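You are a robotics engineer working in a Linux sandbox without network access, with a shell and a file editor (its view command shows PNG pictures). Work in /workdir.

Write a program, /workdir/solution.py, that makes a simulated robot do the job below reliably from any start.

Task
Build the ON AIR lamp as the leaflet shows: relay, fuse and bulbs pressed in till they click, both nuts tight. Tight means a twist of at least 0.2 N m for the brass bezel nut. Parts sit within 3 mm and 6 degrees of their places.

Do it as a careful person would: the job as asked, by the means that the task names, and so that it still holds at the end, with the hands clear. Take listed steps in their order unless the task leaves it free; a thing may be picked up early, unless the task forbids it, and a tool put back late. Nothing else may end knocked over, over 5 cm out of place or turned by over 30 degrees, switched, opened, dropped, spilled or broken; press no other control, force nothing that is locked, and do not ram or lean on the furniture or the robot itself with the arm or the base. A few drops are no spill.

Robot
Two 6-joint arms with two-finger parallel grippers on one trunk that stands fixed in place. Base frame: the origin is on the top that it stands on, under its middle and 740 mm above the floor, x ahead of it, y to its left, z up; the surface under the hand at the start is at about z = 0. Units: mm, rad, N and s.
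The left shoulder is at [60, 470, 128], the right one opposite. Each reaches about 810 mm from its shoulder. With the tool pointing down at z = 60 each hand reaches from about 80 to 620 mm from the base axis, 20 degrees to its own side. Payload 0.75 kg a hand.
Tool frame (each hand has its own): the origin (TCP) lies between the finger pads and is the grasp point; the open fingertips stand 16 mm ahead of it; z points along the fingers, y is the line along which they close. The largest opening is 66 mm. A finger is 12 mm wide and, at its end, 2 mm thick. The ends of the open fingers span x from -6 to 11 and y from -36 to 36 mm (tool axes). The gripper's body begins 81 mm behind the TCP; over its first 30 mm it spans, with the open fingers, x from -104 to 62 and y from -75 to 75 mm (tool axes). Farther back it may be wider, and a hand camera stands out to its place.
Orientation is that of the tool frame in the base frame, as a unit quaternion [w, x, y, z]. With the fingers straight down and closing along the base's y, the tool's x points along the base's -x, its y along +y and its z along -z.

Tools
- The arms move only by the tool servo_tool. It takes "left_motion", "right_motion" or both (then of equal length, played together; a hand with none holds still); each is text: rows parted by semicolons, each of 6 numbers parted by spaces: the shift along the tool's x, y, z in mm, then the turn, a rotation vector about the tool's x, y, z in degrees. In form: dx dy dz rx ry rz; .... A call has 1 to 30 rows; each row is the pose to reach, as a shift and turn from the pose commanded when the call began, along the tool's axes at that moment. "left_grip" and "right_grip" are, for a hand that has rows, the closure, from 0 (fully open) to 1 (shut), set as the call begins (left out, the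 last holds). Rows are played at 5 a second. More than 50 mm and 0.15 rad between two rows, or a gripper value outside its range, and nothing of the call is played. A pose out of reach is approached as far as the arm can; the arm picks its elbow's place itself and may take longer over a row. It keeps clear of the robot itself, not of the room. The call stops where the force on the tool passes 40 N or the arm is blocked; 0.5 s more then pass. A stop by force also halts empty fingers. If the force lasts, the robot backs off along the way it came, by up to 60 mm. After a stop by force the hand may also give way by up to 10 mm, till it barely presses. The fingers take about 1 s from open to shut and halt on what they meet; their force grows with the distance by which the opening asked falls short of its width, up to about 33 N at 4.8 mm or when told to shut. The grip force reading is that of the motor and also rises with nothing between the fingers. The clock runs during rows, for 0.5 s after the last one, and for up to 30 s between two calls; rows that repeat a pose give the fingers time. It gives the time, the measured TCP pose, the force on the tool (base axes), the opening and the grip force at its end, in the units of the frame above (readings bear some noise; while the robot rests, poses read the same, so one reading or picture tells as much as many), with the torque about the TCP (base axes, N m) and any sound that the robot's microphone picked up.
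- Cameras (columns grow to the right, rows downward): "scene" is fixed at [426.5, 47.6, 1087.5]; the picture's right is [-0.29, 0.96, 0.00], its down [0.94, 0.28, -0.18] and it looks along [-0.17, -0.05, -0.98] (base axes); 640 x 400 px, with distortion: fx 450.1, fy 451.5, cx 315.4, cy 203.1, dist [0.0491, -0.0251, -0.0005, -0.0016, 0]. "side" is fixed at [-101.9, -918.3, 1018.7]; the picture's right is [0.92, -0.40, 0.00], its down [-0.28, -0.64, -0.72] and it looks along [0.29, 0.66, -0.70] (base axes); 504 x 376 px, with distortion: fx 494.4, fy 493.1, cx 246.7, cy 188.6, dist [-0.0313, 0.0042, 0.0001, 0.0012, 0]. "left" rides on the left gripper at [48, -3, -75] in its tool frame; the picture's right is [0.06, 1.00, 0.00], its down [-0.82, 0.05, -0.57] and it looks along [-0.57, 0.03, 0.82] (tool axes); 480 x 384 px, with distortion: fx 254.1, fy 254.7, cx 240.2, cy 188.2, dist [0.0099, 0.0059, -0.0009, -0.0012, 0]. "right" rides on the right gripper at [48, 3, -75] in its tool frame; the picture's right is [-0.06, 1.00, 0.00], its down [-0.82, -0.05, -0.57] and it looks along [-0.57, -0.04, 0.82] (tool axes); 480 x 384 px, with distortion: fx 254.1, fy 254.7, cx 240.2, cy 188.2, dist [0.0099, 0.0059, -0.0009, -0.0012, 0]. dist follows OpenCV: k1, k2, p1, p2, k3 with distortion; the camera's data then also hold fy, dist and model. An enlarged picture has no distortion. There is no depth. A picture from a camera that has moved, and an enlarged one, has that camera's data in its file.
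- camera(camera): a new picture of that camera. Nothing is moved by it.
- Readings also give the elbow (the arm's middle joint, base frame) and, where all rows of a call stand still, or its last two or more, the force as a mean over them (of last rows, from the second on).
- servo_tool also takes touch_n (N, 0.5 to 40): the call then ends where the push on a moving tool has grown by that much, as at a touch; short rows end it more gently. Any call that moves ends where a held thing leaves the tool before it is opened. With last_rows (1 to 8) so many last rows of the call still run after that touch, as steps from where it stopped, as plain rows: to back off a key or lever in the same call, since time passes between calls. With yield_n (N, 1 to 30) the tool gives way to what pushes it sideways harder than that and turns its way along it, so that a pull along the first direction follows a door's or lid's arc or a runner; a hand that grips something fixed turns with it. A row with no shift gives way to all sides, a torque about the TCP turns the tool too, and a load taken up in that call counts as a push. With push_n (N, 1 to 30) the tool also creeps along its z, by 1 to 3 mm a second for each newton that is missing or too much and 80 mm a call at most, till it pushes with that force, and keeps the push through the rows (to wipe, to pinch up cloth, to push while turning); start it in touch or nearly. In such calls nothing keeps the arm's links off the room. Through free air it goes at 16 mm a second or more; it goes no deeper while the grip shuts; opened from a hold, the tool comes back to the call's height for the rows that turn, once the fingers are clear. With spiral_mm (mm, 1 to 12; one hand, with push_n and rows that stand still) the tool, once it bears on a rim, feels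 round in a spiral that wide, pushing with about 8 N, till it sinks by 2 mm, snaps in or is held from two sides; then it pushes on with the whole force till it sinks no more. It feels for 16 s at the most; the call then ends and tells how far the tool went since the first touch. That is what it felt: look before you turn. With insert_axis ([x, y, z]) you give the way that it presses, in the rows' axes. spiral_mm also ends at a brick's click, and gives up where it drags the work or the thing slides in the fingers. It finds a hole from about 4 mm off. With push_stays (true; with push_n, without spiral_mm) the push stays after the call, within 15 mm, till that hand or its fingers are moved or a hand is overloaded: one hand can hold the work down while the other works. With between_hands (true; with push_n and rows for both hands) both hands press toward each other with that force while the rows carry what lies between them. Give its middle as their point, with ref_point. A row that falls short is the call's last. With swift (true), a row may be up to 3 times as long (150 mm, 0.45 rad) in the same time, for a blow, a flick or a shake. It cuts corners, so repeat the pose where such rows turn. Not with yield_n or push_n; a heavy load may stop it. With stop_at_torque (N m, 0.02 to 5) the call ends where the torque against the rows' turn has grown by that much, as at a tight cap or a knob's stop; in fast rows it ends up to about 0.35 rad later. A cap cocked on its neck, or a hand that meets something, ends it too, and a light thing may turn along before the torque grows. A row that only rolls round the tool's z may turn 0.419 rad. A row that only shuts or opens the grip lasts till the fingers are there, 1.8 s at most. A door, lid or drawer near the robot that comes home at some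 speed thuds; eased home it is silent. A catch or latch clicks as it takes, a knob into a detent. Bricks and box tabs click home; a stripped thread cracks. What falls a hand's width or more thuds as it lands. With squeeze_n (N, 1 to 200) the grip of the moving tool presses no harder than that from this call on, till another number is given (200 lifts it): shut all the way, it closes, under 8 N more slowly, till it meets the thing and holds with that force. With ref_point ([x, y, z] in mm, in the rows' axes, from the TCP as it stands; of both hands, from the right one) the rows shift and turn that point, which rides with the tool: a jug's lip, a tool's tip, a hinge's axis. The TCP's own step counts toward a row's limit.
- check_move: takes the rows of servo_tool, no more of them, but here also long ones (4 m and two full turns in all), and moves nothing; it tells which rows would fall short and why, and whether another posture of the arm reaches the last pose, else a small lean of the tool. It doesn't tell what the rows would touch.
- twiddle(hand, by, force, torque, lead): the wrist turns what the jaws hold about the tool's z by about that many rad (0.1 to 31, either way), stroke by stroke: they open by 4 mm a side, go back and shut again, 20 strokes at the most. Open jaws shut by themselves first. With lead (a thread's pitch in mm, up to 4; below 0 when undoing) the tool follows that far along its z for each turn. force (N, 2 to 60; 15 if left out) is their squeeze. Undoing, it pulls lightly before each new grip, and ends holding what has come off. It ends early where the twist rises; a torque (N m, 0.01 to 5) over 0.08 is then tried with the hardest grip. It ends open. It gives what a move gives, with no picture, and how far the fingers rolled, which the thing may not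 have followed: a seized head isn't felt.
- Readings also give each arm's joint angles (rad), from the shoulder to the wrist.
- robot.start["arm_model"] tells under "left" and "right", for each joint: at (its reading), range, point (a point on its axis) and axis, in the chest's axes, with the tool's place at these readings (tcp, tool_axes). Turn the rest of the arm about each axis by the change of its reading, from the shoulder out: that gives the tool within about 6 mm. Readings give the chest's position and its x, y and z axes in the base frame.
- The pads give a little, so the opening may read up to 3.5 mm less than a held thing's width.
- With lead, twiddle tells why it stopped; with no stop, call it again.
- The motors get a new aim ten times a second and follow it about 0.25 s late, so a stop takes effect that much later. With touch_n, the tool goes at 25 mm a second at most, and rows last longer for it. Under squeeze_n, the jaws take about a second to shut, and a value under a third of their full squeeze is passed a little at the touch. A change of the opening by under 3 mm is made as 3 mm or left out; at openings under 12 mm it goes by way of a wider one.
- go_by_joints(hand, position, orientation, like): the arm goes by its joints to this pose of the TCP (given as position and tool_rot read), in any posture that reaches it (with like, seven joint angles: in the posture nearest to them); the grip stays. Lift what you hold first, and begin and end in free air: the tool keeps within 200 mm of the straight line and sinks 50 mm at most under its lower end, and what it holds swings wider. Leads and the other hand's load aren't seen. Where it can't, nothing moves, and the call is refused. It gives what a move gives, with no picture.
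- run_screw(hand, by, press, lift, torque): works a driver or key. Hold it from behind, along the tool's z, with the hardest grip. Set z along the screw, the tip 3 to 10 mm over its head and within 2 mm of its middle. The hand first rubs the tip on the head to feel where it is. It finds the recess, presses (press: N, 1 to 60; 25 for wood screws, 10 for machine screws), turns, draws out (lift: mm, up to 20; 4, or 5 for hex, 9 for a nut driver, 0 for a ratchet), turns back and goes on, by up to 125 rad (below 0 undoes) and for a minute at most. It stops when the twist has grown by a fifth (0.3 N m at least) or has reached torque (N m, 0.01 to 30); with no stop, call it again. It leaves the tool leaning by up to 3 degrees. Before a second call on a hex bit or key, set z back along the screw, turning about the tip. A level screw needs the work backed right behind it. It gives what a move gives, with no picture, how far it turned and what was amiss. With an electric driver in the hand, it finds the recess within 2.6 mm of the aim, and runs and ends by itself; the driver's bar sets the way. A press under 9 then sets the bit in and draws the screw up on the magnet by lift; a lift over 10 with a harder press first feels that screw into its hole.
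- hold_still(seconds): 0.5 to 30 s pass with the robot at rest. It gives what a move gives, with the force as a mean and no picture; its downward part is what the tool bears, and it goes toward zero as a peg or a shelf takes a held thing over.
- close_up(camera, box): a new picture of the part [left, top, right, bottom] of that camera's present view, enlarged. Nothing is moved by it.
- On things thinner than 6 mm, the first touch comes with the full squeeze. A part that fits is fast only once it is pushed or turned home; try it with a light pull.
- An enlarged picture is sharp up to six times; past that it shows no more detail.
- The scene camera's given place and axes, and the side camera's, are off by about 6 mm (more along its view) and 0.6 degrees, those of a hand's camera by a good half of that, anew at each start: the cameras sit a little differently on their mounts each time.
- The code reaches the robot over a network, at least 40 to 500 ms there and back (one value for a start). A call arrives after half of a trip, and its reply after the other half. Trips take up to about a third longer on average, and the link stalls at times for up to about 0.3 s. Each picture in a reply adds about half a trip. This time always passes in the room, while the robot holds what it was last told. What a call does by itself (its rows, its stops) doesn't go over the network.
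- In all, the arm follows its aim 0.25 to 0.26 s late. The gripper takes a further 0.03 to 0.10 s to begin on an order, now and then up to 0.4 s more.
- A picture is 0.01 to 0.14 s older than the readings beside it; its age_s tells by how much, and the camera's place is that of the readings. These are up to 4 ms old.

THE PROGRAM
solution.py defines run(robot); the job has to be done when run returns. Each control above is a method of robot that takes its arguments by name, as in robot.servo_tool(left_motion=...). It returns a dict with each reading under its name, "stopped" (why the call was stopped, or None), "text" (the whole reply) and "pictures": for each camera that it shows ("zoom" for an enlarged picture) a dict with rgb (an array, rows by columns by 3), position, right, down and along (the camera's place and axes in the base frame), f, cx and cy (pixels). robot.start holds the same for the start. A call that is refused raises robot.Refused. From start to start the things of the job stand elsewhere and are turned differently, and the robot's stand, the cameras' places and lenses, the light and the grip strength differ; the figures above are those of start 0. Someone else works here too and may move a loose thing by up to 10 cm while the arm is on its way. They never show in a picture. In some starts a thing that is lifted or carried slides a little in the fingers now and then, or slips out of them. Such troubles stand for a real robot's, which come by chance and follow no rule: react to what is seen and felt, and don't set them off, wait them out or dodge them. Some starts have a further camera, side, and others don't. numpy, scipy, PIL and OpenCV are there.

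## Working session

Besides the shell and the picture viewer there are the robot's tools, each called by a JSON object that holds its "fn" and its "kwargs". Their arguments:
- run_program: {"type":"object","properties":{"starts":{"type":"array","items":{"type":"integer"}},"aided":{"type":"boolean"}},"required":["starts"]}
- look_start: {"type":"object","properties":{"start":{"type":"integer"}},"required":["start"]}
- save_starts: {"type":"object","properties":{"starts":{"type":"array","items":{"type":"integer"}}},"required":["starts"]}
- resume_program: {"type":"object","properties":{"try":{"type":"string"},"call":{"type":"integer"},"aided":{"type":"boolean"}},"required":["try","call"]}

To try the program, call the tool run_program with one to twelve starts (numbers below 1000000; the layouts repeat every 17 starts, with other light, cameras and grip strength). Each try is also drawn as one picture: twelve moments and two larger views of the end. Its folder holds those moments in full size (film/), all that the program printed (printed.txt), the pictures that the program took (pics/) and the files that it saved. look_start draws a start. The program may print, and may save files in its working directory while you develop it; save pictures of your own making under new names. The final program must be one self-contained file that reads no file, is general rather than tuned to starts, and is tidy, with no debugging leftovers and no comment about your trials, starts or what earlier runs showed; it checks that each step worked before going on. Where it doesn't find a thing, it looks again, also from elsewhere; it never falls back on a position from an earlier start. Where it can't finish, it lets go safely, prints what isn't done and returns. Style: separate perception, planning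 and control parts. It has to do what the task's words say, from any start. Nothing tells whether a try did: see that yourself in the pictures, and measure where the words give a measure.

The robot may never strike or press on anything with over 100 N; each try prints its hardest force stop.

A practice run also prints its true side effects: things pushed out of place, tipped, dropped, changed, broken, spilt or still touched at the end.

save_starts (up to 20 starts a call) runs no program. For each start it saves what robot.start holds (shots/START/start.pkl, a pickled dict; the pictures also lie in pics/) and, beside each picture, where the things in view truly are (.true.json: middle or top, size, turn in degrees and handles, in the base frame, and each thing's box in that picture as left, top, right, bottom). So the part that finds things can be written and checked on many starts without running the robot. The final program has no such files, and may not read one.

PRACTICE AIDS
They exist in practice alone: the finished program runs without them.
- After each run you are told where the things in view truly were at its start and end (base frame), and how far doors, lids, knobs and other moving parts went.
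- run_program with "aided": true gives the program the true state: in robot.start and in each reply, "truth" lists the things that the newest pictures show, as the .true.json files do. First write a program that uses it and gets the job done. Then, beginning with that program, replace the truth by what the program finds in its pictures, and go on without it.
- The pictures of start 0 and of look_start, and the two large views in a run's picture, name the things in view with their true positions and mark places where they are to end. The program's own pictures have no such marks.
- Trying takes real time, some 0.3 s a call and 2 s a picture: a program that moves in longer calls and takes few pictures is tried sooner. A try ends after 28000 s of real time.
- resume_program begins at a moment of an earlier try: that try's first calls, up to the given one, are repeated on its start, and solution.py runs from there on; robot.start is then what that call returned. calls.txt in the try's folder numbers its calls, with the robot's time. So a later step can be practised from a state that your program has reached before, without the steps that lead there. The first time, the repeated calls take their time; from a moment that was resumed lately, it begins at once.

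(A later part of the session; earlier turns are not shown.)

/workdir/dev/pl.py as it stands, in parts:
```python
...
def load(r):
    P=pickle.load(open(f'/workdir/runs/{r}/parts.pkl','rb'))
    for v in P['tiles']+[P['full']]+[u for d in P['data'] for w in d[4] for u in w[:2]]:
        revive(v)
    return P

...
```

{"fn": "run_program", "kwargs": {"starts": [1], "aided": true}}

```text
start 1: the program ran to its end; ended at 118 s after 59 calls; force stops 0; side effects: none; picture: runs/028_start1/film.png
truly, at the start (base frame, mm): white reflector grid middle [370.0, 35.0, 32.0], turned -90.0 degrees; red letter lens middle [170.0, -60.0, 17.0], turned -38.0 degrees; red letter lens middle [230.0, -377.0, 17.0], turned 88.0 degrees; red letter lens middle [147.0, 274.0, 11.0], turned 120.0 degrees; red letter lens middle [453.0, 473.0, 11.0], turned -68.0 degrees; red letter lens middle [282.0, 366.0, 21.0], turned -115.0 degrees; black lamp bezel middle [463.0, 35.0, 22.0], turned -90.0 degrees; blue tally relay middle [323.0, 259.0, 19.0], turned -18.0 degrees; orange fuse carrier middle [296.0, -186.0, 17.0], turned 136.0 degrees; push-in bulb middle [477.0, 261.0, 19.0], turned -60.0 degrees; push-in bulb middle [381.0, 459.0, 9.0], turned 60.0 degrees; push-in bulb middle [318.0, 460.0, 9.0], turned -122.0 degrees; push-in bulb middle [307.0, -274.0, 19.0], turned -61.0 degrees; push-in bulb middle [339.0, -359.0, 19.0], turned -146.0 degrees; brass bezel nut middle [504.0, -340.0, 17.0], turned 21.0 degrees; brass bezel nut middle [379.0, -269.0, 17.0], turned 25.0 degrees
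truly, at the end (base frame, mm): white reflector grid middle [370.0, 35.0, 32.0], turned -90.0 degrees; red letter lens middle [170.0, -60.0, 17.0], turned -38.0 degrees; red letter lens middle [230.0, -377.0, 17.0], turned 88.0 degrees; red letter lens middle [147.0, 274.0, 11.0], turned 120.0 degrees; red letter lens middle [453.0, 473.0, 11.0], turned -68.0 degrees; red letter lens middle [282.0, 366.0, 21.0], turned -115.0 degrees; black lamp bezel middle [463.0, 35.0, 22.0], turned -90.0 degrees; blue tally relay middle [323.0, 259.0, 19.0], turned -18.0 degrees; orange fuse carrier middle [296.0, -186.0, 17.0], turned 136.0 degrees; push-in bulb middle [477.0, 261.0, 19.0], turned -60.0 degrees; push-in bulb middle [381.0, 459.0, 9.0], turned 60.0 degrees; push-in bulb middle [318.0, 460.0, 9.0], turned -122.0 degrees; push-in bulb middle [307.0, -274.0, 19.0], turned -61.0 degrees; push-in bulb middle [339.0, -359.0, 19.0], turned -146.0 degrees; brass bezel nut middle [504.0, -340.0, 17.0], turned 21.0 degrees; brass bezel nut middle [379.0, -269.0, 17.0], turned 25.0 degrees
44  1.33  1.2   1.65 -0.45 -1.95] [ 0.22  2.74  4.72 -0.39 -0.78 -0.11]
[-2. -2. -6.] [ 2.  -4.6  6.8] [ 2.4 -2.9 -0.1] [ 0.25  0.7   0.08 -0.57  0.44  0.39] [0.77 1.5  0.12 0.07 0.42 0.1 ]
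[  3.   2. -24.] [-1.7  0.8  7.9] [ 2.4 -3.  -0.1] [ 0.01  1.27  0.63 -0.29 -1.19  0.05] [-0.55  2.55  2.43 -0.25 -1.13 -0.14]
[ 0. -0. -6.] [-2.1 -4.8  5.8] [ 2.2 -2.4  0. ] [ 0.26  0.6  -0.01 -0.32 -0.2   0.55] [-0.35  0.99 -0.75  0.15 -0.02  0.09]
[  8.   8. -24.] [-4.9 -6.  11.8] [ 2.3 -2.3  0. ] [-0.58  1.13  0.25  0.1  -1.2  -0.55] [-1.24  2.71  0.23 -0.08 -1.31 -0.12]
tip [ 116.59 -171.6     3.69] [ 99.69   8.79 129.58 -38.11  53.7   65.5 ]
[ 1.  1. -6.] [-1.   1.2  3.9] [-0.   0.1  0.1] [-0.05  0.2   0.16  0.26 -0.38 -0.07] [-0.29  1.1   1.08  0.23 -0.11  0.02]
[  3.  -2. -24.] [-0.2  4.8 15.6] [-0.   0.1 -0.1] [-0.18  0.83  0.98  1.43 -0.73  0.12] [-0.29  4.72  4.45  1.55 -0.42  0.13]
[-2.  1. -6.] [-1.1 -0.2  8.1] [-0.1  0.   0.1] [ 0.22  0.28  0.1   0.28 -0.55  0.36] [-0.23  2.04  1.19  0.36 -0.68  0.06]
[  0.  -3. -24.] [ 0.9  5.3 14.2] [ 0.  -0.1 -0. ] [ 0.13  0.94  1.06  1.58 -0.72  0.42] [ 0.03  4.37  4.36  1.59 -0.32  0.11]
[-0.  2. -6.] [ 1.6 -2.8  0. ] [-0.2  0.   0. ] [ 0.23  0.31  0.09 -0.14 -0.46  0.45] [ 0.51 -0.25 -1.12  0.   -0.51  0.06]
[  7.  -2. -24.] [-0.7  8.2 10.1] [-0.1 -0.1  0. ] [-0.32  0.98  1.03  0.78 -0.12 -0.17] [-0.41  3.7   5.01  1.2   0.65 -0.13]
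[ 0. -1. -6.] [-0.3 -1.1  4.1] [-0.2 -0.1  0. ] [ 0.08  0.35  0.19  0.25 -0.02 -0.06] [-0.04  1.09  0.36  0.14 -0.38 -0.01]
[  2.  -3. -24.] [ 1.7  5.1 12.8] [-0.2 -0.1 -0.1] [ 0.01  0.97  0.95  1.49 -0.58 -0.09] [ 0.12  4.12  4.16  1.71 -0.16  0.15]
[-0.  2. -6.] [-0.5  0.2  3.9] [-0.2 -0.1  0.1] [ 0.17  0.38 -0.06  0.11 -0.4  -0.03] [ 0.02  0.99  0.67  0.09 -0.34 -0.08]
[ -5.   2. -24.] [ 2.7 -2.  19.7] [-0.  -0.1 -0.3] [ 0.78  1.17  0.34  1.35 -1.5   0.64] [ 0.93  4.99  2.28  1.51 -2.12  0.18]
[-2.  1. -6.] [ 1.3 -3.8  1.6] [-2.5  0.4 -0. ] [ 0.02  0.58 -0.19  0.07 -0.09 -0.35] [ 0.55  0.09 -1.21 -0.15 -0.74 -0.01]
[  5.  -4. -24.] [-2.6  3.8  9.9] [-2.5 -0.5 -0.1] [-0.43  1.2   1.03  0.84  0.16  0.19] [-0.98  3.39  3.57  0.72  0.39 -0.02]
[ 2. -2. -6.] [ 0.  -2.7  0.7] [-0.1 -1.6  0.2] [ 0.03  0.43  0.27 -0.1   0.01  0.19] [ 0.13  0.1  -0.74 -0.31 -0.26 -0.08]
[ -3.  -6. -24.] [ 1.9  5.  18.3] [-0.2 -1.8 -0.2] [ 0.5   1.23  1.03  1.61 -0.49  0.56] [ 0.37  5.5   4.95  1.94 -0.71  0.07]
[(116, 80, 0.83), (358, 191, 0.73), (303, 269, 0.94), (-8876, 0, -0.0), (94, 66, 0.84), (5, 1, 0.5)]
```

```bash
cd /workdir; head -14 runs/028_start1/printed.txt; python - <<'E'
import numpy as np
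v=np.load('/workdir/runs/028_start1/k.npy'); d=np.degrees(v[:,:6]); t=v[:,6:]
for j in range(6):
    for s in (slice(0,14),slice(14,28)):
        p=np.polyfit(d[s,j],t[s,j],1); print(j,'Nm/deg %.2f offs %.2f r %.2f'%(p[0],p[1],np.corrcoef(d[s,j],t[s,j])[0,1]),end=' | ')
    print()
E
```

```text
tip [ 108.32 -163.37    1.09] [ 74.97  -5.63 153.77 109.9    9.1  -92.7 ]
[ 1. -1. -6.] [0.8 3.2 1.2] [ 0.1 -0.3  0. ] [-0.16  0.32  0.57  3.1  -0.16 -3.41] [ 0.01  0.91  1.88 -0.17 -0.47 -0.05]
[ -8.  -8. -24.] [ 4.2 14.9  9.6] [-0.3 -1.7 -0.2] [ 0.26  1.24  1.83 -0.53 -0.7   0.13] [ 0.48  4.87  9.31 -0.57 -1.39 -0.01]
[ 1.  2. -6.] [ 1.  -2.  -0.5] [ 0.3 -1.5  0.6] [-0.09  0.59 -0.05  0.95 -0.17 -1.22] [ 0.34 -0.24 -0.74 -0.04  0.12 -0.07]
[  2.   4. -24.] [-1.  -0.9  8.7] [ 1.1 -1.9 -0. ] [-0.59  1.2   0.84  0.92 -0.19 -1.54] [-0.34  2.58  2.   -0.2  -0.94 -0.11]
[ 0.  2. -6.] [ 0.1 -4.6  2.5] [-0.8 -2.2 -0. ] [-0.22  0.6   0.05  3.85  0.25 -4.2 ] [ 0.12  0.27 -1.15  0.07  0.02  0.01]
[  5.  -8. -24.] [-3.9 11.5  8.7] [ 1.  -3.6 -0.1] [-1.11  1.65  1.74  5.28 -1.33 -6.23] [-1.81  4.05  6.93 -0.47 -2.46 -0.16]
[ 2. -2. -6.] [-4.2 -8.3  6.9] [ 0.9 -3.6 -0.2] [-0.32  0.85  0.14  3.08  0.18 -3.16] [-0.69  0.87 -2.08  0.06 -0.26 -0.08]
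[  4.  -5. -24.] [-4.6  1.9 14.9] [ 1.  -3.3 -0.1] [-0.57  1.49  1.39  2.75 -1.58 -3.27] [-1.58  4.58  4.39 -0.25 -2.08 -0.07]
[ 2.  0. -6.] [-1.6 -3.6  0.9] [ 1.8 -3.3  0. ] [-0.11  0.8   0.13  5.02  0.39 -4.76] [-0.16 -0.2  -1.41  0.03  0.1  -0.05]
[ -3.  -1. -24.] [1.8 6.8 5.9] [ 2.4 -2.9 -0.1] [ 0.44  1.33  1.2   1.65 -0.45 -1.95] [ 0.22  2.74  4.72 -0.39 -0.78 -0.11]
[-2. -2. -6.] [ 2.  -4.6  6.8] [ 2.4 -2.9 -0.1] [ 0.25  0.7   0.08 -0.57  0.44  0.39] [0.77 1.5  0.12 0.07 0.42 0.1 ]
[  3.   2. -24.] [-1.7  0.8  7.9] [ 2.4 -3.  -0.1] [ 0.01  1.27  0.63 -0.29 -1.19  0.05] [-0.55  2.55  2.43 -0.25 -1.13 -0.14]
[ 0. -0. -6.] [-2.1 -4.8  5.8] [ 2.2 -2.4  0. ] [ 0.26  0.6  -0.01 -0.32 -0.2   0.55] [-0.35  0.99 -0.75  0.15 -0.02  0.09]
0 Nm/deg 1.46 offs -0.08 r 0.81 | 0 Nm/deg 1.27 offs -0.08 r 0.83 | 
1 Nm/deg 3.59 offs -1.51 r 0.85 | 1 Nm/deg 4.61 offs -0.68 r 0.86 | 
2 Nm/deg 4.94 offs -1.25 r 0.97 | 2 Nm/deg 4.47 offs -0.16 r 0.93 | 
3 Nm/deg -0.00 offs -0.14 r -0.01 | 3 Nm/deg 1.16 offs -0.05 r 0.98 | 
4 Nm/deg 1.18 offs -0.23 r 0.91 | 4 Nm/deg 1.14 offs 0.07 r 0.76 | 
5 Nm/deg 0.01 offs -0.03 r 0.40 | 5 Nm/deg 0.16 offs 0.01 r 0.52 | 
```

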